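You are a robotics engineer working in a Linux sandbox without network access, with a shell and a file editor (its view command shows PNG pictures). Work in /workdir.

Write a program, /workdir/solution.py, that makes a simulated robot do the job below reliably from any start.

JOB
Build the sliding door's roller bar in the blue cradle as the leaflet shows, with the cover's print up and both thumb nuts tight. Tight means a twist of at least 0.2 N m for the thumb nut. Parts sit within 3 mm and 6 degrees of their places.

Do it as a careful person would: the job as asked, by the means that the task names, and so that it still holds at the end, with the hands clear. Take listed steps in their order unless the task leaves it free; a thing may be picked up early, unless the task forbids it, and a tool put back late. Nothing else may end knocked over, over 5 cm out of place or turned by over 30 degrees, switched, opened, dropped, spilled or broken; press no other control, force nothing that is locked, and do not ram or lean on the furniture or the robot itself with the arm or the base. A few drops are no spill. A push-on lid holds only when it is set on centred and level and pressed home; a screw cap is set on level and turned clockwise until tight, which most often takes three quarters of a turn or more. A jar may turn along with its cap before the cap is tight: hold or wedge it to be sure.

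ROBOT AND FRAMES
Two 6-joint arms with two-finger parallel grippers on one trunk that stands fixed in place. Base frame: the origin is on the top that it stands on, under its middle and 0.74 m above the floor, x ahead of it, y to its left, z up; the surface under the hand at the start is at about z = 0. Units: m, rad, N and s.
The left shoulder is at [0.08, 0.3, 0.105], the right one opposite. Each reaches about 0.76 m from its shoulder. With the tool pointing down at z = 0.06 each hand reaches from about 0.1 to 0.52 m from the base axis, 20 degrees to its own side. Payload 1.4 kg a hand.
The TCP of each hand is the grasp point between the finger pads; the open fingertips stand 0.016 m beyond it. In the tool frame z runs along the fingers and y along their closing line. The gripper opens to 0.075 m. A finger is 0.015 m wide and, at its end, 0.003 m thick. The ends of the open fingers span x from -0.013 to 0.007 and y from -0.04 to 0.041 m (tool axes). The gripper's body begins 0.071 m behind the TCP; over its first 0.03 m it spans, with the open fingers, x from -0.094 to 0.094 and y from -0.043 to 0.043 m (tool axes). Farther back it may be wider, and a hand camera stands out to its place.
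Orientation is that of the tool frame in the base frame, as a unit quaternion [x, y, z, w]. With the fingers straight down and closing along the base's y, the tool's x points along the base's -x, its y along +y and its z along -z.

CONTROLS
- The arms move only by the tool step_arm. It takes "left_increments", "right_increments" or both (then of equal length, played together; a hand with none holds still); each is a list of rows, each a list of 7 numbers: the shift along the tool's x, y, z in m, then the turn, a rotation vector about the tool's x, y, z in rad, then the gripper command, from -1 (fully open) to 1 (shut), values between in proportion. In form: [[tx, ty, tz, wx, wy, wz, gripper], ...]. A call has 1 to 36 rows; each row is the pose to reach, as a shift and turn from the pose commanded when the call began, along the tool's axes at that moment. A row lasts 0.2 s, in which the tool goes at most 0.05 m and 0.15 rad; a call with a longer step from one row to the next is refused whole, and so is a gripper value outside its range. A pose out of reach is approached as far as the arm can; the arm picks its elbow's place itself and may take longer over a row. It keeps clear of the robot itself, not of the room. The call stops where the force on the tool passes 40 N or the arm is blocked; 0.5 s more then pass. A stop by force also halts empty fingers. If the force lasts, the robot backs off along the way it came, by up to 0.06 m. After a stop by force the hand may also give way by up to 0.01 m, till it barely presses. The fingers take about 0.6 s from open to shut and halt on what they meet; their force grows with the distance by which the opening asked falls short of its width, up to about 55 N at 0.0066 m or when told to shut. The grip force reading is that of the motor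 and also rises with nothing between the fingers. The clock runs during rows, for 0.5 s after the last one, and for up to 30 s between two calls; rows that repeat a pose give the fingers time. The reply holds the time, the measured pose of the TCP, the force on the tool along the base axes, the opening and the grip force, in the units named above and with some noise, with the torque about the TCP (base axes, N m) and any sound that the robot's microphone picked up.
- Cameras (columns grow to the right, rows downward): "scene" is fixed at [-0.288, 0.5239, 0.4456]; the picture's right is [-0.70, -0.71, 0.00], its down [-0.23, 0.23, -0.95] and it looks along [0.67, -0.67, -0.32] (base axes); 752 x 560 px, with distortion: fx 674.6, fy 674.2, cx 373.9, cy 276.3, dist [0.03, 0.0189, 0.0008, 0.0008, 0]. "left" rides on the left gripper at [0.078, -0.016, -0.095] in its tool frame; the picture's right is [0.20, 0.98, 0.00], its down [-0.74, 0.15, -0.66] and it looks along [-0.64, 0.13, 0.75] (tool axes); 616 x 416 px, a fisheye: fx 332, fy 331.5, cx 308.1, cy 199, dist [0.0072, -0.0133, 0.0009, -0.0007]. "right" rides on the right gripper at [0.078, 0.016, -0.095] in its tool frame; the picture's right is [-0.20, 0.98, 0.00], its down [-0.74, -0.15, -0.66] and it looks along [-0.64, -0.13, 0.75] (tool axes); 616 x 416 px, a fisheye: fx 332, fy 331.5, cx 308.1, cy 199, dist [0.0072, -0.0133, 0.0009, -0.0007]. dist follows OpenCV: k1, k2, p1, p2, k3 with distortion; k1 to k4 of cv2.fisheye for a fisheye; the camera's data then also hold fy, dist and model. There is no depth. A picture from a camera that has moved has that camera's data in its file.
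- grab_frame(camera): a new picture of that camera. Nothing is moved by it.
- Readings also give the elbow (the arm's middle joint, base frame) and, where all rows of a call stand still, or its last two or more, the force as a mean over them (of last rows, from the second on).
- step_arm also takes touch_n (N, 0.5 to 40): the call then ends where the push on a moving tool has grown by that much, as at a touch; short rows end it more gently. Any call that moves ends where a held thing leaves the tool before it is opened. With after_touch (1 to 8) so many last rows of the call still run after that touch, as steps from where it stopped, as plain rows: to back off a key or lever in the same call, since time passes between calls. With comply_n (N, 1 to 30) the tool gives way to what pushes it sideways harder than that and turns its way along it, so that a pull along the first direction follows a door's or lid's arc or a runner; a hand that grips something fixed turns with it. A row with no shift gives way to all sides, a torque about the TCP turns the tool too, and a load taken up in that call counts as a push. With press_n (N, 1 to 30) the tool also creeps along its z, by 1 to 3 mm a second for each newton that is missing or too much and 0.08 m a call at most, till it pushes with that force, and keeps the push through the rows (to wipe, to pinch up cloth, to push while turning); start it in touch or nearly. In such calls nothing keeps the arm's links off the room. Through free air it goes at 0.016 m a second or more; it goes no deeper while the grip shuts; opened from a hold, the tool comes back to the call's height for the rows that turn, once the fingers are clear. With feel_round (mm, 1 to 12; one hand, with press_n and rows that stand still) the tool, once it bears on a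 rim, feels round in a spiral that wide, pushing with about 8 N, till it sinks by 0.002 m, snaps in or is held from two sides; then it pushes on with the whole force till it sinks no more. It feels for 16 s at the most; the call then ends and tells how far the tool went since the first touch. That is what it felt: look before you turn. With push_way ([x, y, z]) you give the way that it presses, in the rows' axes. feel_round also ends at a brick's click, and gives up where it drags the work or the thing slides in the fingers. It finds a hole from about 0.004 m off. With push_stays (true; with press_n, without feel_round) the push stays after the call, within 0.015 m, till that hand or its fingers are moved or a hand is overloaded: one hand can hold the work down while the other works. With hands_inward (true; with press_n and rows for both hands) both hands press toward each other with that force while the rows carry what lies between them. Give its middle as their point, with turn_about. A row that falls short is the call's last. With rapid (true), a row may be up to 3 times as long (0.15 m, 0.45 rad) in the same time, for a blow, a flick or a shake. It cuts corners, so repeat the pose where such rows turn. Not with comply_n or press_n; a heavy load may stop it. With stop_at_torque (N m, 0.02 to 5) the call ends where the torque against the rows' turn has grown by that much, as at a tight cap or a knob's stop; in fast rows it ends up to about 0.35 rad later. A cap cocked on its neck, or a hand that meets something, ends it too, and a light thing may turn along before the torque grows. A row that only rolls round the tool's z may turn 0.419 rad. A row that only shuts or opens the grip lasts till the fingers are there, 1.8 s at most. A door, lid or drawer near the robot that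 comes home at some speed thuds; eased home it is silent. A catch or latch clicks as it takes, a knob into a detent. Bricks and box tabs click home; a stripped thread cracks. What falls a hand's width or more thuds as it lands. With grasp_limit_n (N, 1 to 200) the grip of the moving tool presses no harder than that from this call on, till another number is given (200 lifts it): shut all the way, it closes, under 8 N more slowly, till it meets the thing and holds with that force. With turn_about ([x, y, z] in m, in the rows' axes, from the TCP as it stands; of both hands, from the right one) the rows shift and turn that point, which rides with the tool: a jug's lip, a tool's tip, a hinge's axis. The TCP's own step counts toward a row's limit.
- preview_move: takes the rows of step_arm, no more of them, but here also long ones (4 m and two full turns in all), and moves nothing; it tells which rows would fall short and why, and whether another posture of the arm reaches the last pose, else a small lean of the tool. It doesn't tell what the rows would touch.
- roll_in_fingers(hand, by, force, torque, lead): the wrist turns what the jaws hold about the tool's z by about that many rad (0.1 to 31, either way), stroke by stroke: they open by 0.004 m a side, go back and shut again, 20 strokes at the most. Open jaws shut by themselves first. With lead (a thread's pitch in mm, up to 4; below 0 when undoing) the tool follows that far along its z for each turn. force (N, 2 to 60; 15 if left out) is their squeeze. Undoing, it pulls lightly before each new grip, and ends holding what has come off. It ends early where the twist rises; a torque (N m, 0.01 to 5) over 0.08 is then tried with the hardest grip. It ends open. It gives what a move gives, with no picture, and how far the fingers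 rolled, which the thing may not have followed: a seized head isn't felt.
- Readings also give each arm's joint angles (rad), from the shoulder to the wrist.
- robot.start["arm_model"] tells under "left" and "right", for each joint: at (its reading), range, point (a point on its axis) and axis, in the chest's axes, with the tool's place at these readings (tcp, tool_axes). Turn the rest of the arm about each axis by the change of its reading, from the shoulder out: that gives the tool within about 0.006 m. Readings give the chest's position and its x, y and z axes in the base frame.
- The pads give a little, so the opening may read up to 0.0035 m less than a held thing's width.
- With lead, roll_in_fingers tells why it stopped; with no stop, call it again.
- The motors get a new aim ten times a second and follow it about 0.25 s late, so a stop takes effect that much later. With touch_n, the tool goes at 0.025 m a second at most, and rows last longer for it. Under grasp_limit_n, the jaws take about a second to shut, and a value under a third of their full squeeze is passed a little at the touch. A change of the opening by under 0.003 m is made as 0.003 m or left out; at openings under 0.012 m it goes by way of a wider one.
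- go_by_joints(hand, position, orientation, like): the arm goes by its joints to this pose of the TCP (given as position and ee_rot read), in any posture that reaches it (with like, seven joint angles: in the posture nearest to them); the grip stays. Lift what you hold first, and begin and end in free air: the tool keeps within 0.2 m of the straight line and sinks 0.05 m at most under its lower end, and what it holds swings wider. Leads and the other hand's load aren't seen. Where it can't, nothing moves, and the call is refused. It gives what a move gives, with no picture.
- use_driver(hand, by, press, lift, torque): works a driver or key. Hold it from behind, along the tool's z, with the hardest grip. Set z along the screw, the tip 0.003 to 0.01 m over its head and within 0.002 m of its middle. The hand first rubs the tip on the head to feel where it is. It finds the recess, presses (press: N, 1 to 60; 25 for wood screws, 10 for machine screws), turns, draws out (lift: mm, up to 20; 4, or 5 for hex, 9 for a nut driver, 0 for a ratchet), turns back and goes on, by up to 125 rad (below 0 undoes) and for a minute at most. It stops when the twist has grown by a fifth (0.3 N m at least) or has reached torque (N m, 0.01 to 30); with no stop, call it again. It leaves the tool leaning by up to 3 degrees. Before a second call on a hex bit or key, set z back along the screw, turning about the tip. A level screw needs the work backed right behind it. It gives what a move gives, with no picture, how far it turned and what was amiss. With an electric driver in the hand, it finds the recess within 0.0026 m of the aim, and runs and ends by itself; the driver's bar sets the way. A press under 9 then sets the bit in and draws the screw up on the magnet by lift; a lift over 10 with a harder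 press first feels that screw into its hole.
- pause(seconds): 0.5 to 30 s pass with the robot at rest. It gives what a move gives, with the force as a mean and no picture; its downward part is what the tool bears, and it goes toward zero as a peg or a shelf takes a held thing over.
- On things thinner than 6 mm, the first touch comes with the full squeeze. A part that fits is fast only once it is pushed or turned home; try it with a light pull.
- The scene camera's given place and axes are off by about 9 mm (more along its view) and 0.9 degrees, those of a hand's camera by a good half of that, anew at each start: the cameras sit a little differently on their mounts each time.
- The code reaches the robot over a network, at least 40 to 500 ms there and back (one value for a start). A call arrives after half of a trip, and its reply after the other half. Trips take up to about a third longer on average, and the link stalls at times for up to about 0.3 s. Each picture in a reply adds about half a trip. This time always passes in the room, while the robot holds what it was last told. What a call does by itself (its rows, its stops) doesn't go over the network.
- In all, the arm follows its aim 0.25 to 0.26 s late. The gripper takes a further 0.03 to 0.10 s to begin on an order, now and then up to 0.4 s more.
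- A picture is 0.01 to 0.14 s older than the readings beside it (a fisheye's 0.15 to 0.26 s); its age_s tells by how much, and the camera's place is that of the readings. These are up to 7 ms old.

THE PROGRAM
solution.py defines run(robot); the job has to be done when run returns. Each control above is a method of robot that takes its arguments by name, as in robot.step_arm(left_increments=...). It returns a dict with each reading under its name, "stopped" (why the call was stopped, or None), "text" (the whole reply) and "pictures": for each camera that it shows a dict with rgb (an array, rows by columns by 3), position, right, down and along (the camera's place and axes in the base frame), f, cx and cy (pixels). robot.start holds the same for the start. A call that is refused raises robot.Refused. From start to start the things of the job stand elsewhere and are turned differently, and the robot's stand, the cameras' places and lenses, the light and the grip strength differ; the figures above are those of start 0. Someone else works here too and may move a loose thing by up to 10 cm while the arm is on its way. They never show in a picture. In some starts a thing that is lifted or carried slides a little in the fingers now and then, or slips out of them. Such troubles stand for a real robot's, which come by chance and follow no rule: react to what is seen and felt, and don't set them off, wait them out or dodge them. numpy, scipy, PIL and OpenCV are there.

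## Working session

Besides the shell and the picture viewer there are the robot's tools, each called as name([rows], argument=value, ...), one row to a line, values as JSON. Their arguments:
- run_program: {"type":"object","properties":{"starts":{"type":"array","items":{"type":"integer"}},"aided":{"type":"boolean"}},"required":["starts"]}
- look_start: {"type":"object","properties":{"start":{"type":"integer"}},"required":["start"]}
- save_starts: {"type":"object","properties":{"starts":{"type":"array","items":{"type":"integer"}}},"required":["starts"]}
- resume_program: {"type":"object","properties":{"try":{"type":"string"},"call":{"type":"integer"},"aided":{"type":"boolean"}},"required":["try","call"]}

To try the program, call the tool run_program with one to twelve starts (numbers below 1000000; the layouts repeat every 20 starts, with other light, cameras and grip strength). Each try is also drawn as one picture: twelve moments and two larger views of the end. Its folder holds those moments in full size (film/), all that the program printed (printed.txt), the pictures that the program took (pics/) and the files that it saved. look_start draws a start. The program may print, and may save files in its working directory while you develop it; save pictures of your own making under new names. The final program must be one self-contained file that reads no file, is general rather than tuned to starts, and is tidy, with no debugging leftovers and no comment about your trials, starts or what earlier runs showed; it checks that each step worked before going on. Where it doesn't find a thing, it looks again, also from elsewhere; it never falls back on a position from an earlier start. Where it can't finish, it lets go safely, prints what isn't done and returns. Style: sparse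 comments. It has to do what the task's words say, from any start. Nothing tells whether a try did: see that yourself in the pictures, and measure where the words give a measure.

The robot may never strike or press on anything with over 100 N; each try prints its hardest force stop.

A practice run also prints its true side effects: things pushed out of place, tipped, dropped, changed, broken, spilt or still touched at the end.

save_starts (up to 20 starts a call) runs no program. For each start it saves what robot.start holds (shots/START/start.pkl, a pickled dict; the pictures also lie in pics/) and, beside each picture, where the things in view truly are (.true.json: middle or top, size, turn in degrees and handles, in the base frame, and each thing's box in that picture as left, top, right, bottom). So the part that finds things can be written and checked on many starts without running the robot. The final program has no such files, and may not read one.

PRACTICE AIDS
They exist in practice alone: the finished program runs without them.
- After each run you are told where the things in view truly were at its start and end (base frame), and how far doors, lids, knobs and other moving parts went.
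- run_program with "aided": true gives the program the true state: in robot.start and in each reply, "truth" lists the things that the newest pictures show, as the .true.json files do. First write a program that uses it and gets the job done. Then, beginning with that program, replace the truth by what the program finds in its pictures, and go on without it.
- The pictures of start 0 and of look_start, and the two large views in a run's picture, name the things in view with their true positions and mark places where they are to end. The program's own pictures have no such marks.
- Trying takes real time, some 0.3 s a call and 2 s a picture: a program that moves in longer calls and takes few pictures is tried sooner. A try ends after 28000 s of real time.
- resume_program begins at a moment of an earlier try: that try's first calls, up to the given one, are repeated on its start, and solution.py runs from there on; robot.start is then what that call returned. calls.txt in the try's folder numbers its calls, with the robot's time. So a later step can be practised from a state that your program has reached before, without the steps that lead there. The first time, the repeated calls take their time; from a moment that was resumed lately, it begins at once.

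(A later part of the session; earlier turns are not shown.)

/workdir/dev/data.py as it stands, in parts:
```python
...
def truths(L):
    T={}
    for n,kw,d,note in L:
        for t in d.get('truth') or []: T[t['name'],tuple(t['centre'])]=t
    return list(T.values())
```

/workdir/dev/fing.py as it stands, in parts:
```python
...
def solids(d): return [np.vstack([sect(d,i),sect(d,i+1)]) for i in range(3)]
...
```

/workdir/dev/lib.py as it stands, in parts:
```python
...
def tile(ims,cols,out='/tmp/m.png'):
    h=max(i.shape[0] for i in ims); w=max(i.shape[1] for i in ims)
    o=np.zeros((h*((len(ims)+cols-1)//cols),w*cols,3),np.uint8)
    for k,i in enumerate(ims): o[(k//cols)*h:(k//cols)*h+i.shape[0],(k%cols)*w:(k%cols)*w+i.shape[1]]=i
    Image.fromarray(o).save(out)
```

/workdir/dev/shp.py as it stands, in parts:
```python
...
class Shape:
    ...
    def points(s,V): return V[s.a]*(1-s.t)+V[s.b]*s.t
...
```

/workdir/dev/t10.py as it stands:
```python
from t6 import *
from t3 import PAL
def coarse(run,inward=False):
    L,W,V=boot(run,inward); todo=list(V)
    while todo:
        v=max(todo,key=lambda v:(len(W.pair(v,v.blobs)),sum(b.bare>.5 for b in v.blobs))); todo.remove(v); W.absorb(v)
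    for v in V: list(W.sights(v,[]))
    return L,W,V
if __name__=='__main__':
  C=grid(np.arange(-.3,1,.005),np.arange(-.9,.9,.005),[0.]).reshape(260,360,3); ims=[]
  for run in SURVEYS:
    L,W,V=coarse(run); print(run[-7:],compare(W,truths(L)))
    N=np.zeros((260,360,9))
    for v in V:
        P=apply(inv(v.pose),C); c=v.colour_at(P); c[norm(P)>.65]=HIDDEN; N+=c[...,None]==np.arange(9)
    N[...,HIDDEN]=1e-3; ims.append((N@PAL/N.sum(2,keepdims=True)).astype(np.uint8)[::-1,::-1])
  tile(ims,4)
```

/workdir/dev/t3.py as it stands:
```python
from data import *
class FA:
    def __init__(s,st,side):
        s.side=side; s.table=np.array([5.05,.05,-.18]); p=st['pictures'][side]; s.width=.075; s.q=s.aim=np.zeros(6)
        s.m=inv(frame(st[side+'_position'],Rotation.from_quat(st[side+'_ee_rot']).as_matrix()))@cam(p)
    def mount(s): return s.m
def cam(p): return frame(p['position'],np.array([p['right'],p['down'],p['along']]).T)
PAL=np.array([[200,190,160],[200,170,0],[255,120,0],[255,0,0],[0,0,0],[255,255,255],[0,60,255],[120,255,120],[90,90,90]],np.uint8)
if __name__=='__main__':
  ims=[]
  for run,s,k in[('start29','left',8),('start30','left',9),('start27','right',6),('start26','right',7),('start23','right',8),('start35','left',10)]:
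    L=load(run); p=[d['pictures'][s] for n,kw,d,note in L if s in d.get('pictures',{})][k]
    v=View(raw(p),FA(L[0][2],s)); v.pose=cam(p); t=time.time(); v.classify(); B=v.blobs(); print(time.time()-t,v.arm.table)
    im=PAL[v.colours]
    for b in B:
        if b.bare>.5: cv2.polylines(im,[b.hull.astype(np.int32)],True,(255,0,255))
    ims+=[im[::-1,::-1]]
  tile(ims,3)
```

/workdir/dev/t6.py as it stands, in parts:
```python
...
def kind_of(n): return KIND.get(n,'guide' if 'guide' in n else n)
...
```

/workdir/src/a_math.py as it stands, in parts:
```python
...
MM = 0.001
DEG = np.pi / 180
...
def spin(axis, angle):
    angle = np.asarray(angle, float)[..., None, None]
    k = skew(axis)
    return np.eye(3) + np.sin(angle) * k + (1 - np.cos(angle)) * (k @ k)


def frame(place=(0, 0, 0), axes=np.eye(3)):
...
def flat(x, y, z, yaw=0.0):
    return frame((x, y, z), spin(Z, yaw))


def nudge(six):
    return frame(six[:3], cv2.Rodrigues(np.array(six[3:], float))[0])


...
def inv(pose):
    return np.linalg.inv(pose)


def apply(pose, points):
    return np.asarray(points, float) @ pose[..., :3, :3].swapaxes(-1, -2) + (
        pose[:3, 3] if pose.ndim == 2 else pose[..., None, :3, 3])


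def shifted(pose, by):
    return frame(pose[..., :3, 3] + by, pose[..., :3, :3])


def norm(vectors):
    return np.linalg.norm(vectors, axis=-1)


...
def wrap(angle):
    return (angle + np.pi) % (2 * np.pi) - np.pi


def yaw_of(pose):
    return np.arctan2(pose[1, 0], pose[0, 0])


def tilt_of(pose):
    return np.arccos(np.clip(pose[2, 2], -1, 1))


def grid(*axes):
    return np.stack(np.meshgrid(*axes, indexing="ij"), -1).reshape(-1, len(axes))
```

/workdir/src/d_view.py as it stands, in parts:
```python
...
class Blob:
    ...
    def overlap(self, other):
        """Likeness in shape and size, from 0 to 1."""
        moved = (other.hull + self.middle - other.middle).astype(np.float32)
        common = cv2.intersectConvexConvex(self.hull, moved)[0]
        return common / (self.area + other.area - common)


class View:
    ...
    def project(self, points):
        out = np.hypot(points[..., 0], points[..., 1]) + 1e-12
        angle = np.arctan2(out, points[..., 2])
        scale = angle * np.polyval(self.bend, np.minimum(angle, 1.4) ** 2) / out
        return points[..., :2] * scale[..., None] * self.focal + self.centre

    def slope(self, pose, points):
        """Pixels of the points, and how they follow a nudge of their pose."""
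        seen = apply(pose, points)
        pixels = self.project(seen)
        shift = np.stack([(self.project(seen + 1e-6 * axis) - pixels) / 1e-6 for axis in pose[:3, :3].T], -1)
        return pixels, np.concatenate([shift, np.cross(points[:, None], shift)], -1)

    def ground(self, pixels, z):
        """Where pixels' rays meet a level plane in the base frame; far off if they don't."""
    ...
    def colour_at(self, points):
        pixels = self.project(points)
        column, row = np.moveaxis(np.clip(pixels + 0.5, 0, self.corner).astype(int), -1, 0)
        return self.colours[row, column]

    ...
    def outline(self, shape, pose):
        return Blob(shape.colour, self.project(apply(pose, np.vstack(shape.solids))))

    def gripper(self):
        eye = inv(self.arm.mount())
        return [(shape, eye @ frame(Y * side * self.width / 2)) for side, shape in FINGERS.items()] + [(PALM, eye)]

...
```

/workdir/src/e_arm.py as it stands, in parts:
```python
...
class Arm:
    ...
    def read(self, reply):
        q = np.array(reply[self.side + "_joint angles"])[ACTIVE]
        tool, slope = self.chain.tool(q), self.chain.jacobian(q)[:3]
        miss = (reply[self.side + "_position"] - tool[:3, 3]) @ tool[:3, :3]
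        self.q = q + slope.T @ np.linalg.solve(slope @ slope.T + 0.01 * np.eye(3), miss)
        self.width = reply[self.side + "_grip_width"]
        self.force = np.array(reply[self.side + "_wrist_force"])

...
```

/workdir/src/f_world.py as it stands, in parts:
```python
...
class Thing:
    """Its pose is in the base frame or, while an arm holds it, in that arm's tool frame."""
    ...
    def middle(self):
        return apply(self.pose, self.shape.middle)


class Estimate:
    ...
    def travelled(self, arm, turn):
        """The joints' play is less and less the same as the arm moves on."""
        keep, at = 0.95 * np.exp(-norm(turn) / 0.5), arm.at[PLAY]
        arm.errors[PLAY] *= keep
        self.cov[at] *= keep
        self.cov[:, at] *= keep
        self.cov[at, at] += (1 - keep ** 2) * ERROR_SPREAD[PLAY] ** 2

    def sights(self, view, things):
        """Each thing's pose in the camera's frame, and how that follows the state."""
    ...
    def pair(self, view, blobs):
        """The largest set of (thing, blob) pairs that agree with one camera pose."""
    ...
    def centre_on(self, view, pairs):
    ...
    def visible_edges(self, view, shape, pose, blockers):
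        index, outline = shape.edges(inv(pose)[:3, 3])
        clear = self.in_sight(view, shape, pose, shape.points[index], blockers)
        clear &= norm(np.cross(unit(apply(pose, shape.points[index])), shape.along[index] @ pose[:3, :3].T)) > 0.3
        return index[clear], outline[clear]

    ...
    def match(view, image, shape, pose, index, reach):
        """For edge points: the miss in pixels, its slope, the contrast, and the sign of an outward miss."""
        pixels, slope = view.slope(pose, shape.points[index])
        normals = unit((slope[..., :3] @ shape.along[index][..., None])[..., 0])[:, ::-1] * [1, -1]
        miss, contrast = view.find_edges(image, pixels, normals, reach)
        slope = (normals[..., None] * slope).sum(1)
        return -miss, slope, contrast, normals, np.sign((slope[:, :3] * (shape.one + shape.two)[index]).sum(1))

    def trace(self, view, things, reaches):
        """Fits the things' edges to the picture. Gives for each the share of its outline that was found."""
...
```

View /tmp/m.png

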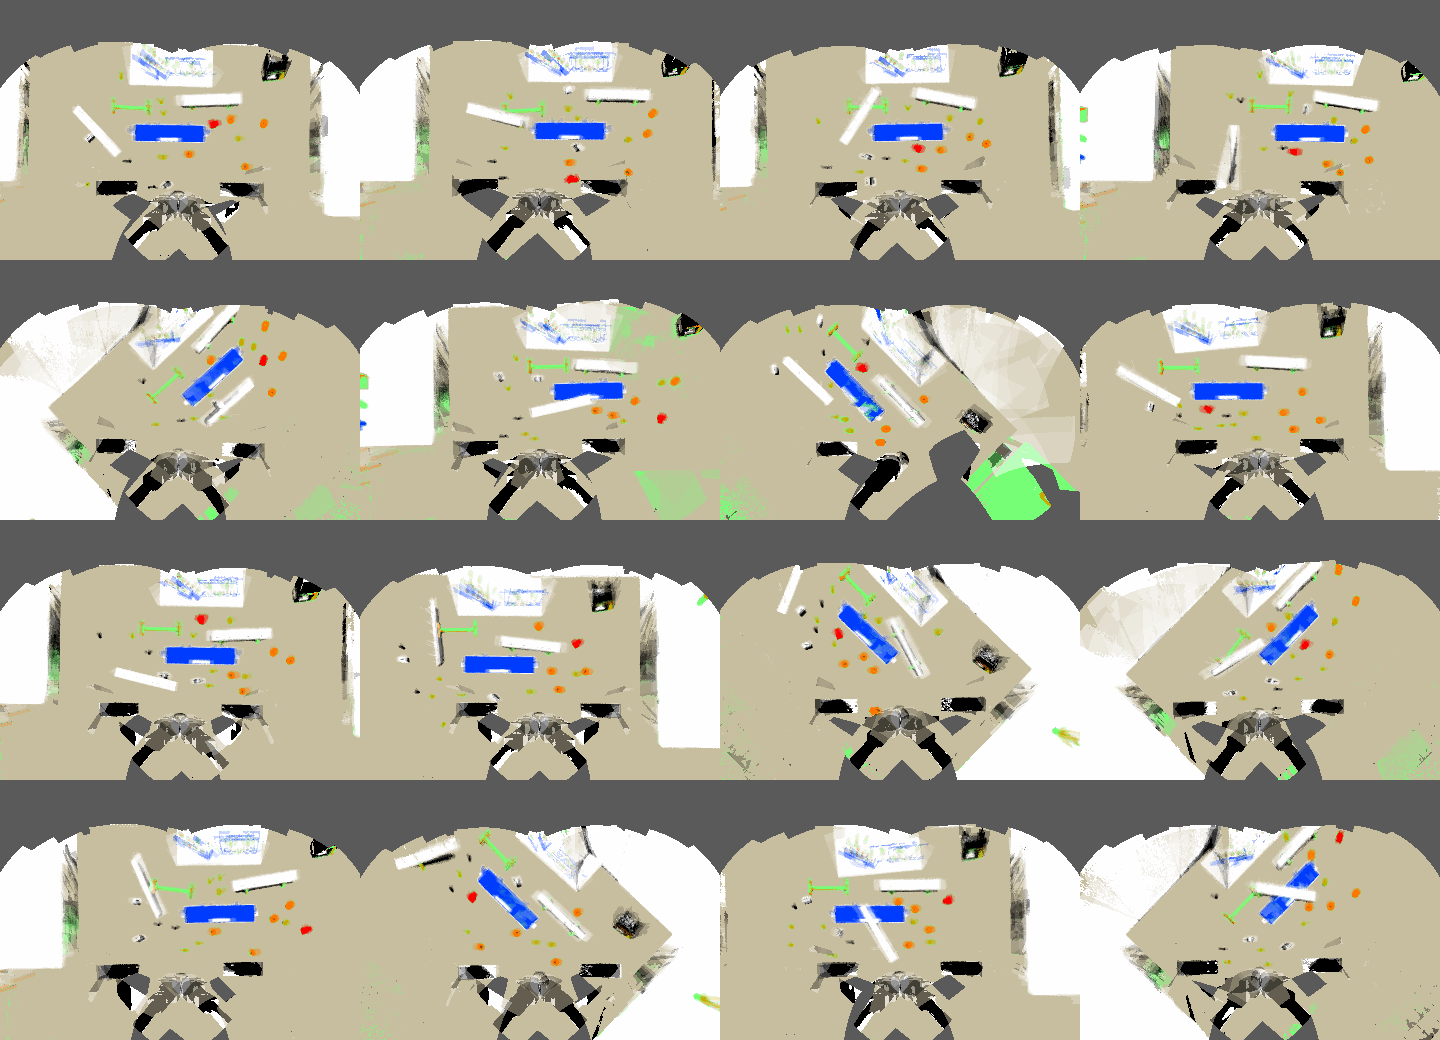

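```bash
cd /workdir
cat > src/g_scene.py <<'E'


CELL = 5 * MM
CELLS = grid(np.arange(-0.3, 1.0, CELL), np.arange(-0.9, 0.9, CELL), [0.0]).reshape(260, 360, 3)
LOOSE = np.array([0.05, 0.05, 0.1 * MM, 0.002, 0.002, 0.3])
TRACE = [8, 5, 3, 2, 1.5]


def cell_of(points):
    index = np.clip((points[..., :2] - CELLS[0, 0, :2]) / CELL + 0.5, 0, np.array(CELLS.shape[:2]) - 1).astype(int)
    return index[..., 0], index[..., 1]


def spread_out(cells, by):
    size = 2 * round(by / CELL) + 1
    return cv2.dilate(cells.astype(np.float32), cv2.getStructuringElement(cv2.MORPH_ELLIPSE, (size, size)))


class Scene(Estimate):
    """Finds things in pictures, and keeps a map of what the ground looked like."""

    def __init__(self, arms):
        super().__init__(arms)
        self.last, self.views = {}, []
        self.votes = np.zeros(CELLS.shape[:2] + (HIDDEN,), np.float32)

    def identify(self, view, blob):
        best = 0.0, None, None
        for kind in KINDS_OF[blob.colour]:
            shape = SHAPES[kind]
            for yaw in np.arange(0, 360 / shape.turns, 12) * DEG if shape.turns else [0]:
                pose = flat(*view.ground(blob.middle, shape.middle[2]) - spin(Z, yaw) @ shape.middle, yaw)
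                fit = blob.overlap(view.outline(shape, inv(view.pose) @ pose))
                if fit > best[0]:
                    best = fit, kind, pose
        return best

    def register(self, view):
        """Matches the picture's blobs with the small things, and adds those that are new."""
        self.travelled(view.arm, view.q - self.last.get(view.arm, view.q))
        self.last[view.arm] = view.q
        pairs = self.pair(view, view.blobs)
        self.centre_on(view, pairs)
        for blob in view.blobs:
            if blob.bare > 0.4 and all(blob is not taken for _, taken in pairs):
                fit, kind, pose = self.identify(view, blob)
                if fit > 0.74 and norm(pose[:3, 3] - view.pose[:3, 3]) < 0.6:
                    pairs.append((self.add(Thing(kind, pose), LOOSE * [1, 1, 1, 1, 1, SHAPES[kind].turns > 0]), blob))
                    self.centre_on(view, pairs[-1:])
        for thing, _ in pairs:
            thing.sightings += 1
        return [thing for thing, _ in pairs]

    def doubt(self, view, thing):
        """How many pixels a thing may lie off its expected place in the picture."""
        (pose, chain), = self.sights(view, [thing])
        local = view.slope(pose, thing.shape.face[:8])[1].reshape(-1, 6) @ chain
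        return np.sqrt(((local @ self.cov) * local).sum(1).max())

    def absorb(self, view):
        paired = self.register(view)
        near = [t for t in self.things if t.holder is view.arm or not t.holder and (t in paired or t.kind in LONG or t.fitted)
                and norm(t.middle() - view.pose[:3, 3]) < 0.3 + t.shape.radius]
        found = self.trace(view, near, TRACE) if near else {}
        self.vote(view)
        return found

    def vote(self, view):
        seen = apply(inv(view.pose), CELLS)
        colours = np.where(norm(seen) < 0.7, view.colour_at(seen), HIDDEN)
        where = np.nonzero(colours != HIDDEN)
        self.votes[where] *= 0.85
        self.votes[(*where, colours[where])] += 1
        self.views = self.views[-23:] + [view]

    def strips(self, shape):
        """Places on the map where a strip of this size and colour may lie, the likeliest first."""
        total = self.votes.sum(2) + 0.2
        mine, table = self.votes[..., shape.colour] / total, self.votes[..., TABLE] / total
        cells = grid(*[np.arange(-40, 41) * CELL] * 2, [0.0]).reshape(81, 81, 3)
        yaws, scores = np.arange(0, 180, 5) * DEG, []
        for yaw in yaws:
            beyond = (abs(cells @ spin(Z, yaw)) - shape.size / 2)[..., :2].max(2)
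            inside, around = beyond < 0, (beyond > 0.012) & (beyond < 0.03)
            scores.append(cv2.filter2D(mine - table, -1, inside / inside.sum())
                          - cv2.filter2D(mine, -1, around / around.sum()))
        score, turn = np.max(scores, 0), np.argmax(scores, 0)
        peaks = np.argwhere((score == spread_out(score, 0.04)) & (score > 0.35))
        return [flat(*CELLS[i, j], yaws[turn[i, j]]) for i, j in sorted(peaks, key=lambda p: -score[tuple(p)])[:4]]

    def fit_strip(self, shape, pose, views, spread):
        """The pose near this one at which the thing's colour fills its outline and ends there."""
        half, top = shape.size[:2] / 2, shape.solids[0][:, 2].max()
        rim = np.vstack([grid(np.linspace(-1, 1, 18), (-1, 1)), grid((-1, 1), np.linspace(-0.8, 0.8, 6))])
        outward = np.where(np.arange(len(rim))[:, None] < 36, [0, 1], [1, 0]) * rim
        inner, outer = (np.vstack([np.c_[rim * half + outward * gap * MM, np.full(len(rim), top - 2 * MM)] for gap in gaps])
                        for gaps in ((-2, -5, -12), (3, 6, 14)))
        random, mean, cov = np.random.default_rng(0), np.zeros(6), np.diag(spread ** 2)
        for _ in range(12):
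            steps = random.multivariate_normal(mean, cov, 150)
            poses = pose @ frame(steps[:, :3], Rotation.from_rotvec(steps[:, 3:]).as_matrix())
            score = 100 * np.minimum(apply(poses, shape.solids[0])[..., 2].min(1) + 2 * MM, 0)
            for view in views:
                within, without = (view.colour_at(apply(inv(view.pose) @ poses, points)) for points in (inner, outer))
                score += ((within == shape.colour).mean(1) - (within == TABLE).mean(1)
                          - (without == shape.colour).mean(1)) / len(views)
            best = steps[np.argsort(-score)[:20]]
            cov = 0.6 * (best - mean).T @ (best - mean) / 20 + 0.3 * cov
            mean = best.mean(0)
        return pose @ nudge(mean), score.max()

    def detail(self, shape, pose, views):
        """How well the pins, holes or label show where this pose has them."""
        hits = []
        for view in views:
            seen = inv(view.pose) @ pose
            index = self.visible_edges(view, shape, seen, view.gripper())[0]
            index = index[shape.solid[index] < 0 if (shape.solid < 0).any() else shape.solid[index] > 0]
            if len(index):
                miss, _, contrast = self.match(view, view.rgb.astype(np.float32), shape, seen, index, 1.5)[:3]
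                hits += list(np.clip(contrast / 8, 0, 1) * (abs(miss) < 1.2))
        return np.sum(hits) / (len(hits) + 30)

    def locate(self, kinds):
        """Looks for long things of one outline in the latest pictures."""
        shape = SHAPES[kinds[0]]
        spread = np.array([12 * MM, 6 * MM, 8 * MM, 0.2, 0.04, 0.03]) * (1 if len(kinds) > 1 else [1, 1, 0, 0, 0, 1])
        for pose in self.strips(shape):
            pose = shifted(pose, Z * spread[2])
            shown = lambda v: (v.colour_at(apply(inv(v.pose) @ pose, shape.face)) == shape.colour).mean()
            views = sorted(self.views, key=lambda v: -shown(v) / norm(v.pose[:3, 3] - pose[:3, 3]))[:6]
            pose, score = self.fit_strip(shape, pose, views, spread)
            options = [(self.detail(SHAPES[kind], pose @ flat(0, 0, 0, yaw), views), kind, yaw)
                       for kind in kinds for yaw in (0, np.pi)]
            yield pose, score, options
E
cat > dev/t11.py <<'E'
from t10 import *
for run in SURVEYS:
    L,W,V=coarse(run); T=truths(L); t0=time.time()
    W.views=[]
    for v in V: W.vote(v)
    W.views=V
    print(run[-7:])
    for kinds in(('cradle',),('plate','cover')):
        for pose,score,opt in W.locate(kinds):
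            d,k,y=max(opt); P=pose@flat(0,0,0,y); s=''
            if k!='cradle':
                t=min([t for t in T if kind_of(t['name']) in kinds],key=lambda t:norm(pose[:3,3]-t['centre'])); s=(kind_of(t['name'])==k,(apply(P,SHAPES[k].middle)-t['centre'])*1e3,round(wrap(yaw_of(P)-t['yaw']*DEG)/DEG),t['tilt'],round(tilt_of(P)/DEG))
            print('  ',k,round(score,2),np.array([o[0] for o in opt]),*s, round(yaw_of(P)/DEG) if k=='cradle' else '')
    print('   t',round(time.time()-t0,1))
E
cd dev; python3 t11.py
```

```text
start22
   cradle 0.61 [0.31 0.63] -91
   cover 0.82 [0.16 0.32 0.05 0.7 ] True [-9.68 -2.66 -0.49] -1 0 3 
   cover 0.68 [0.43 0.17 0.46 0.09] False [  2.57  -2.24 -15.28] -2 0 1 
   cover 0.28 [0.14 0.13 0.14 0.13] True [ 291.68 -100.45    1.7 ] 177 0 38 
   cover 0.21 [0.16 0.16 0.14 0.18] False [ 462.03 -118.88    0.47] -136 0 44 
   t 1.3
start23
   cradle 0.63 [0.34 0.66] -90
   cover 0.71 [0.21 0.31 0.08 0.54] True [ 8.64 -2.92 -4.15] 2 0 5 
   cover 0.69 [0.34 0.2  0.38 0.13] False [ 10.98  -1.28 -16.93] -1 8 5 
   plate 0.33 [0.13 0.14 0.13 0.13] True [392.3  119.08   0.77] -164 8 55 
   plate 0.47 [0.34 0.28 0.22 0.24] False [103.19 175.45   6.43] 180 0 7 
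   t 1.4
start25
   cradle 0.56 [0.37 0.62] -90
   cover 0.62 [0.13 0.26 0.05 0.55] True [ 0.06  5.29 -4.86] 3 0 2 
   cover 0.66 [0.37 0.14 0.38 0.08] False [ -3.88   2.2  -16.68] 1 2 3 
   plate 0.24 [0.15 0.16 0.13 0.16] False [279.58 -82.36  15.6 ] 12 0 55 
   plate 0.3 [0.11 0.12 0.11 0.11] False [ 290.78 -151.39   13.84] 14 0 41 
   t 1.4
start26
   cradle 0.61 [0.43 0.57] -92
   cover 0.7 [0.13 0.27 0.04 0.6 ] True [-9.06 -3.02 -6.72] 0 0 3 
   cover 0.36 [0.08 0.07 0.09 0.08] False [582.8  112.89 -12.79] -89 5 48 
   plate 0.38 [0.28 0.23 0.17 0.2 ] False [ 96.06 114.43   7.03] -172 0 3 
   plate 0.35 [0.25 0.2  0.25 0.15] False [ 92.92 217.56  13.09] -172 0 31 
   t 1.3
start27
   cradle 0.58 [0.33 0.72] -47
   cover 0.73 [0.14 0.32 0.05 0.72] True [ -6.23 -16.    -2.19] -1 0 2 
   plate 0.7 [0.73 0.22 0.73 0.07] True [-5.18 -5.75  1.54] -2 20 19 
   plate 0.05 [0.08 0.07 0.07 0.07] False [102.17 842.72  17.  ] 151 0 7 
   plate 0.42 [0.26 0.22 0.18 0.15] False [-86.46 194.18   9.22] 174 0 5 
   t 1.3
start28
   cradle 0.49 [0.37 0.28] 91
   cover 0.73 [0.4  0.21 0.41 0.11] False [  6.84  -0.63 -15.1 ] 1 5 4 
   cover 0.29 [0.12 0.12 0.13 0.13] False [510.78 423.04   0.51] -10 5 53 
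   cover 0.67 [0.14 0.26 0.05 0.65] True [ 8.01  7.02 -5.28] 2 0 3 
   cover 0.44 [0.23 0.21 0.23 0.18] True [116.82 240.97   1.95] -177 0 35 
   t 1.3
start29
   cradle 0.43 [0.13 0.5 ] -136
   cover 0.68 [0.26 0.49 0.14 0.5 ] False [  4.68  -7.29 -16.01] -2 0 1 
   cover 0.69 [0.13 0.23 0.05 0.54] True [-8.96 -3.62  0.15] -1 0 2 
   plate 0.05 [0.12 0.09 0.05 0.07] False [ 407.65 -705.39   12.87] -170 0 4 
   plate 0.05 [0.13 0.18 0.07 0.14] False [ 450.42 -653.69   13.51] 14 0 18 
   t 1.3
start30
   cradle 0.63 [0.3  0.61] -90
   cover 0.83 [0.14 0.25 0.05 0.62] True [ 7.64  0.23 -5.59] 1 0 3 
   cover 0.72 [0.2  0.43 0.1  0.46] False [  7.19   1.58 -17.15] 0 4 3 
   cover 0.33 [0.09 0.09 0.11 0.11] True [ 322.2  -111.65    3.05] -176 0 40 
   plate 0.37 [0.2  0.2  0.2  0.17] True [ 198.22 -271.56    2.47] 33 4 39 
   t 1.3
start33
   cradle 0.63 [0.37 0.57] -91
   cover 0.63 [0.12 0.23 0.05 0.61] True [-18.78  -3.72  -6.1 ] -1 0 3 
   plate 0.8 [0.24 0.48 0.12 0.46] True [-13.38  -5.33   2.91] -1 0 2 
   cover 0.31 [0.08 0.09 0.08 0.1 ] False [563.46  67.     0.46] 12 0 45 
   plate 0.12 [0.22 0.25 0.18 0.2 ] False [325.54 -23.45  13.7 ] -8 0 42 
   t 1.3
start35
   cradle 0.56 [0.45 0.72] -91
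   cover 0.78 [0.2  0.27 0.09 0.7 ] True [-11.68  -3.67  -2.98] 0 0 2 
   plate 0.25 [0.14 0.16 0.15 0.15] True [288.73  46.24   4.35] 85 31 37 
   plate 0.35 [0.25 0.26 0.18 0.18] False [158.62 199.83   2.71] 6 0 2 
   plate 0.19 [0.13 0.13 0.11 0.09] False [-477.93 -787.2     3.87] 5 0 6 
   t 1.3
start37
   cradle 0.52 [0.38 0.47] -134
   plate 0.42 [0.19 0.42 0.11 0.36] True [-5.89 -7.77  3.95] 3 0 4 
   cover 0.79 [0.18 0.28 0.09 0.72] True [11.41  1.15 -1.08] 0 0 3 
   plate 0.45 [0.36 0.29 0.22 0.24] False [247.79  20.97   2.33] -164 0 5 
   plate 0.07 [0.12 0.12 0.09 0.1 ] False [ 448.48 -276.89    6.51] 58 0 5 
   t 1.4
start39
   cradle 0.54 [0.27 0.49] -45
   cover 0.74 [0.23 0.39 0.06 0.8 ] True [ 3.88 13.64 -2.54] 1 0 2 
   plate 0.77 [0.29 0.56 0.14 0.39] True [-1.21  8.76 -0.29] 1 4 5 
   plate 0.34 [0.41 0.31 0.36 0.3 ] False [48.28 91.86  3.5 ] 178 0 6 
   plate 0.41 [0.39 0.32 0.29 0.18] False [  7.93 136.67   3.04] 179 0 6 
   t 1.4
_start0
   cradle 0.66 [0.17 0.62] -88
   cover 0.72 [0.19 0.21 0.09 0.35] True [ 5.97 -7.11 -3.76] 3 0 5 
   cover 0.33 [0.08 0.09 0.09 0.1 ] False [321.19 128.42  -8.24] -111 22 43 
   cover 0.78 [0.35 0.15 0.36 0.09] False [-10.67  -1.67 -15.51] 1 22 19 
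   plate 0.41 [0.3  0.25 0.18 0.19] False [110.55 170.57   8.9 ] 171 0 5 
   t 1.3
_start1
   cradle 0.54 [0.23 0.48] -135
   plate 0.35 [0.24 0.48 0.25 0.47] True [-19.74   2.56  -3.12] 2 6 6 
   cover 0.74 [0.17 0.26 0.07 0.6 ] True [-16.47   2.83  -3.21] -1 0 2 
   plate 0.34 [0.33 0.27 0.25 0.22] False [222.58  28.05   8.21] -179 0 6 
   plate 0.29 [0.32 0.26 0.28 0.18] False [283.01  95.91   8.03] -179 0 10 
   t 1.4
start12
   cradle 0.55 [0.28 0.39] -89
   cover 0.82 [0.17 0.28 0.06 0.68] True [-7.08  1.18  0.12] 1 0 3 
   plate 0.62 [0.44 0.2  0.43 0.11] True [-6.1  -0.34  1.51] 0 2 1 
   plate 0.27 [0.12 0.11 0.11 0.1 ] False [ 323.67 -179.84   13.27] -178 0 45 
   plate 0.12 [0.29 0.25 0.22 0.16] False [321.09 317.45   8.59] 179 0 18 
   t 1.3
_start4
   cradle 0.47 [0.22 0.36] -45
   plate 0.63 [0.47 0.21 0.4  0.07] True [ 8.74 10.15 -3.14] -1 2 2 
   cover 0.73 [0.19 0.33 0.06 0.68] True [ 4.75 13.43 -2.77] 2 0 2 
   plate 0.43 [0.25 0.22 0.17 0.21] True [152.89 195.82  -8.85] 54 2 7 
   plate 0.34 [0.35 0.29 0.31 0.26] False [  0.92 198.34   2.58] -178 0 5 
   t 1.4
```

```bash
cd /workdir/dev; cat > t12.py <<'E'
from t10 import *
ims=[]
for run in ['start26','start35','start37','009_start1']:
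    L,W,V=coarse(run); t=[t for t in truths(L) if t['name']=='axle plate'][0]; print(t)
    C=[]
    for v in V:
        c=apply(inv(v.pose),t['centre']); p=v.project(c)
        if (p>30).all() and (p<v.corner-30).all() and v.colour_at(c)!=HIDDEN: C.append((norm(c),p,v))
    print(len(C))
    for d,p,v in sorted(C,key=lambda c:c[0])[:2]: ims+=[cv2.resize(x[::-1,::-1],None,fx=.6,fy=.6,interpolation=cv2.INTER_AREA) for x in(v.rgb,PAL[v.colours])]
tile(ims,4)
E
python3 t12.py
```

```text
{'name': 'axle plate', 'centre': [0.212, 0.131, 0.031], 'size': [0.31, 0.046, 0.036], 'yaw': 178.0, 'tilt': 5, 'foot_top_z': [0.0, 0.062]}
6
{'name': 'axle plate', 'centre': [0.423, 0.52, 0.027], 'size': [0.31, 0.046, 0.036], 'yaw': -174.0, 'tilt': 31, 'foot_top_z': [0.0, 0.055]}
5
{'name': 'axle plate', 'centre': [0.668, 0.528, 0.018], 'size': [0.31, 0.046, 0.036], 'yaw': -22.0, 'tilt': 0, 'foot_top_z': [0.0, 0.036]}
7
{'name': 'axle plate', 'centre': [0.604, 0.542, 0.033], 'size': [0.31, 0.046, 0.036], 'yaw': -81.0, 'tilt': 6, 'foot_top_z': [0.0, 0.065]}
4
```

View /tmp/m.png

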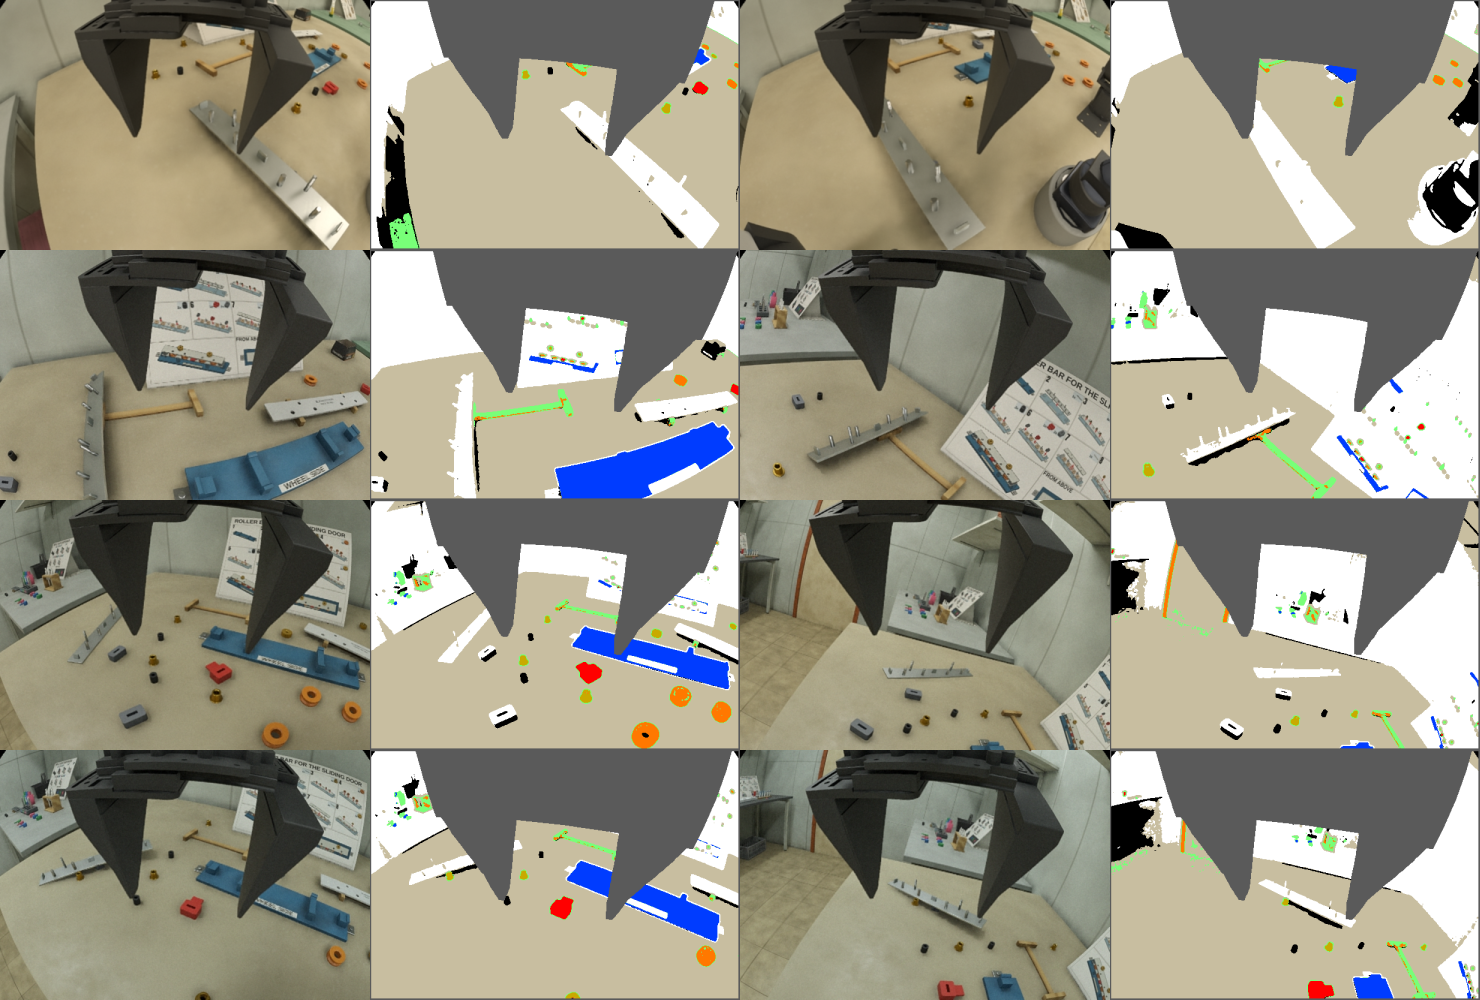

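```bash
cd /workdir; python3 - <<'E'
p='/workdir/src/g_scene.py'; s=open(p).read()
a=s.index("    def strips(self"); b=s.index("    def fit_strip")
s=s[:a]+'''    def strips(self, shape):
        """Places on the map where a strip of this size and colour may lie, the likeliest first."""
        share = self.votes[..., shape.colour] / (self.votes.sum(2) + 0.2)
        cells = grid(*[np.arange(-40, 41) * CELL] * 2, [0.0]).reshape(81, 81, 3)
        yaws, scores, (length, width) = np.arange(0, 180, 5) * DEG, [], shape.size[:2]
        for yaw in yaws:
            x, y, _ = np.moveaxis(cells @ spin(Z, yaw), 2, 0)
            zones = [(abs(x) < length / 2) & (abs(y - off) < width / 3) for off in (0, width + 0.005, -width - 0.005)]
            inside, one, two = (cv2.filter2D(share, -1, zone / zone.sum()) for zone in zones)
            scores.append(inside - np.maximum(one, two))
        score, turn = np.max(scores, 0), np.argmax(scores, 0)
        peaks = np.argwhere((score == spread_out(score, 0.06)) & (score > 0.3))
        return [flat(*CELLS[i, j], yaws[turn[i, j]]) for i, j in sorted(peaks, key=lambda p: -score[tuple(p)])[:5]]

'''+s[b:]
a=s.index("    def detail(self")
s=s[:a]+'''    def detail(self, shape, pose, views):
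        """How well the pins or holes show where this pose has them."""
        hits = []
        for view in views:
            seen = inv(view.pose) @ pose
            index = self.visible_edges(view, shape, seen, view.gripper())[0]
            index = index[(shape.solid[index] < 0) | (shape.points[index, 2] > 10 * MM)]
            if len(index):
                miss, _, contrast = self.match(view, view.rgb.astype(np.float32), shape, seen, index, 1.5)[:3]
                hits += list(np.clip(contrast / 8, 0, 1) * (abs(miss) < 1.2))
        return np.sum(hits) / (len(hits) + 30)

    def outlines(self, shape, spread):
        for pose in self.strips(shape):
            pose = shifted(pose, Z * spread[2])
            shown = [(v.colour_at(apply(inv(v.pose) @ pose, shape.face)) == shape.colour).mean()
                     / norm(v.pose[:3, 3] - pose[:3, 3]) for v in self.views]
            views = [self.views[k] for k in np.argsort(shown)[::-1][:6] if shown[k] > 0.3 * max(shown)]
            pose, score = self.fit_strip(shape, pose, views, np.array(spread))
            if score > 0.3:
                yield [pose, pose @ flat(0, 0, 0, np.pi)], views, score

    def find_cradle(self):
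        shape, label = SHAPES["cradle"], grid(np.arange(-45, 46, 5), (-35, -32, -29), [8]) * MM
        for poses, views, score in self.outlines(shape, [0.012, 0.006, 0, 0, 0, 0.03]):
            blue = [np.mean([v.colour_at(apply(inv(v.pose) @ pose, label)) == BLUE for v in views])
                    - 0.2 * np.sign(pose[:3, 1] @ pose[:3, 3]) for pose in poses]
            return poses[np.argmin(blue)], score, blue

    def find_plates(self):
        for poses, views, score in self.outlines(SHAPES["cover"], [0.02, 0.008, 0.01, 0.25, 0.04, 0.04]):
            holes, pins = ([self.detail(SHAPES[kind], pose, views) for pose in poses] for kind in ("cover", "plate"))
            yield poses, score, holes, pins
'''
open(p,'w').write(s)
E
cat > dev/t11.py <<'E'
from t10 import *
for run in SURVEYS:
    L,W,V=coarse(run); T=truths(L); t0=time.time()
    W.views=[]
    for v in V: W.vote(v)
    W.views=V
    P,score,blue=W.find_cradle()
    print(run[-7:],round(score,2),np.array(blue),round(yaw_of(P)/DEG))
    for poses,score,holes,pins in W.find_plates():
        k=np.argmax(holes); P=poses[k]
        t=min([t for t in T if kind_of(t['name']) in LONG],key=lambda t:norm(P[:3,3]-t['centre'])); e=(apply(P,SHAPES[kind_of(t['name'])].middle)-t['centre'])*1e3
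        s=(kind_of(t['name']),e.round(),round(wrap(yaw_of(P)-t['yaw']*DEG)/DEG),t['tilt'],round(tilt_of(P)/DEG)) if norm(e)<50 else ''
        print('    ',round(score,2),np.array([holes[k],holes[1-k],pins[k],pins[1-k]]),*s)
E
cd dev; python3 t11.py
```

```text
start22 0.61 [ 1.2 -0.2] -91
     0.68 [0.46 0.09 0.37 0.17] plate [ 3. -2.  1.] -2 0 1
     0.8 [0.61 0.05 0.26 0.17] cover [-6. -3. -3.] 1 0 4
start23 0.63 [ 1.04 -0.2 ] -90
     0.69 [0.38 0.13 0.31 0.19] plate [10.  0. -1.] -1 8 5
     0.71 [0.54 0.08 0.24 0.22] cover [ 9. -3. -4.] 2 0 4
     0.33 [0.13 0.12 0.13 0.14]
     0.62 [0.08 0.07 0.11 0.11]
start25 0.56 [ 1.16 -0.2 ] -90
     0.66 [0.38 0.07 0.33 0.12] plate [-3.  3. -1.] 1 2 3
     0.62 [0.55 0.05 0.19 0.14] cover [-1.  6. -4.] 3 0 2
     0.31 [0.12 0.09 0.11 0.11]
     0.32 [0.08 0.07 0.07 0.06]
     0.62 [0.03 0.03 0.07 0.06]
start26 0.61 [ 1.13 -0.2 ] -91
     0.7 [0.59 0.04 0.19 0.15] cover [-10.  -3.  -6.] 1 0 4
     0.36 [0.08 0.08 0.07 0.07]
     0.57 [0.17 0.07 0.24 0.2 ] plate [-4. -2.  5.] -1 5 5
     0.5 [0.03 0.03 0.04 0.04]
start27 0.58 [ 1.15 -0.2 ] -47
     0.7 [0.73 0.07 0.66 0.19] plate [-5. -6.  2.] -2 20 19
     0.73 [0.7  0.05 0.23 0.14] cover [ -8. -15.  -2.] -2 0 2
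start28 0.49 [ 1.12 -0.2 ] -89
     0.73 [0.42 0.11 0.35 0.21] plate [ 6. -1.  1.] 1 5 4
     0.31 [0.14 0.13 0.11 0.12]
     0.67 [0.65 0.05 0.17 0.16] cover [ 8.  7. -5.] 2 0 3
start29 0.47 [ 1.11 -0.2 ] -136
     0.68 [0.49 0.15 0.43 0.24] plate [ 5. -7.  0.] -2 0 1
     0.69 [0.53 0.05 0.15 0.14] cover [-9. -4.  0.] -1 0 2
start30 0.61 [ 1.06 -0.2 ] -90
     0.8 [0.69 0.05 0.18 0.15] cover [ 5.  0. -3.] 0 0 2
     0.72 [0.46 0.1  0.37 0.2 ] plate [ 7.  1. -1.] 0 4 3
     0.32 [0.11 0.1  0.1  0.09]
start33 0.62 [ 1.2 -0.2] -91
     0.31 [0.1  0.09 0.1  0.09]
     0.63 [0.64 0.05 0.1  0.12] cover [-19.  -4.  -6.] -1 0 3
     0.79 [0.48 0.12 0.42 0.24] plate [-14.  -6.   4.] -1 0 1
start35 0.56 [ 1.14 -0.2 ] -90
     0.79 [0.82 0.09 0.16 0.21] cover [-12.  -2.  -2.] -1 0 2
     0.45 [0.33 0.09 0.36 0.22] plate [-5. -6. -1.] 0 31 33
     0.32 [0.12 0.11 0.12 0.12]
     0.58 [0.08 0.07 0.09 0.08]
start37 0.54 [ 1.17 -0.2 ] -134
     0.46 [0.35 0.1  0.4  0.16] plate [-6. -7.  4.] 2 0 4
     0.79 [0.74 0.08 0.2  0.18] cover [11.  1. -1.] 0 0 3
start39 0.54 [ 1.14 -0.2 ] -44
     0.77 [0.43 0.15 0.58 0.29] plate [-1.  8. -0.] 1 4 4
     0.71 [0.76 0.06 0.33 0.29] cover [ 6. 14. -3.] 2 0 3
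     0.33 [0.37 0.36 0.29 0.39]
_start0 0.66 [ 1.14 -0.2 ] -88
     0.71 [0.36 0.09 0.17 0.2 ] cover [ 6. -7. -4.] 2 0 5
     0.35 [0.1  0.08 0.1  0.09]
     0.77 [0.38 0.08 0.33 0.14] plate [-13.   3.  -0.] 2 22 19
     0.41 [0.09 0.06 0.07 0.08]
_start1 0.54 [ 1.  -0.2] -135
     0.7 [0.62 0.07 0.18 0.16] cover [-19.  -0.  -3.] 0 0 3
     0.31 [0.44 0.25 0.41 0.21] plate [-13.   4.  -7.] 5 6 4
start12 0.52 [ 0.65 -0.2 ] -89
     0.82 [0.66 0.06 0.19 0.19] cover [-7.  1.  0.] 1 0 3
     0.6 [0.56 0.11 0.47 0.2 ] plate [-8. -2.  1.] 0 2 2
_start4 0.47 [ 0.48 -0.2 ] -45
     0.68 [0.62 0.06 0.26 0.2 ] cover [ 8. 13. -4.] 2 0 2
     0.63 [0.4  0.08 0.46 0.23] plate [ 8. 10. -3.] 0 2 2
```

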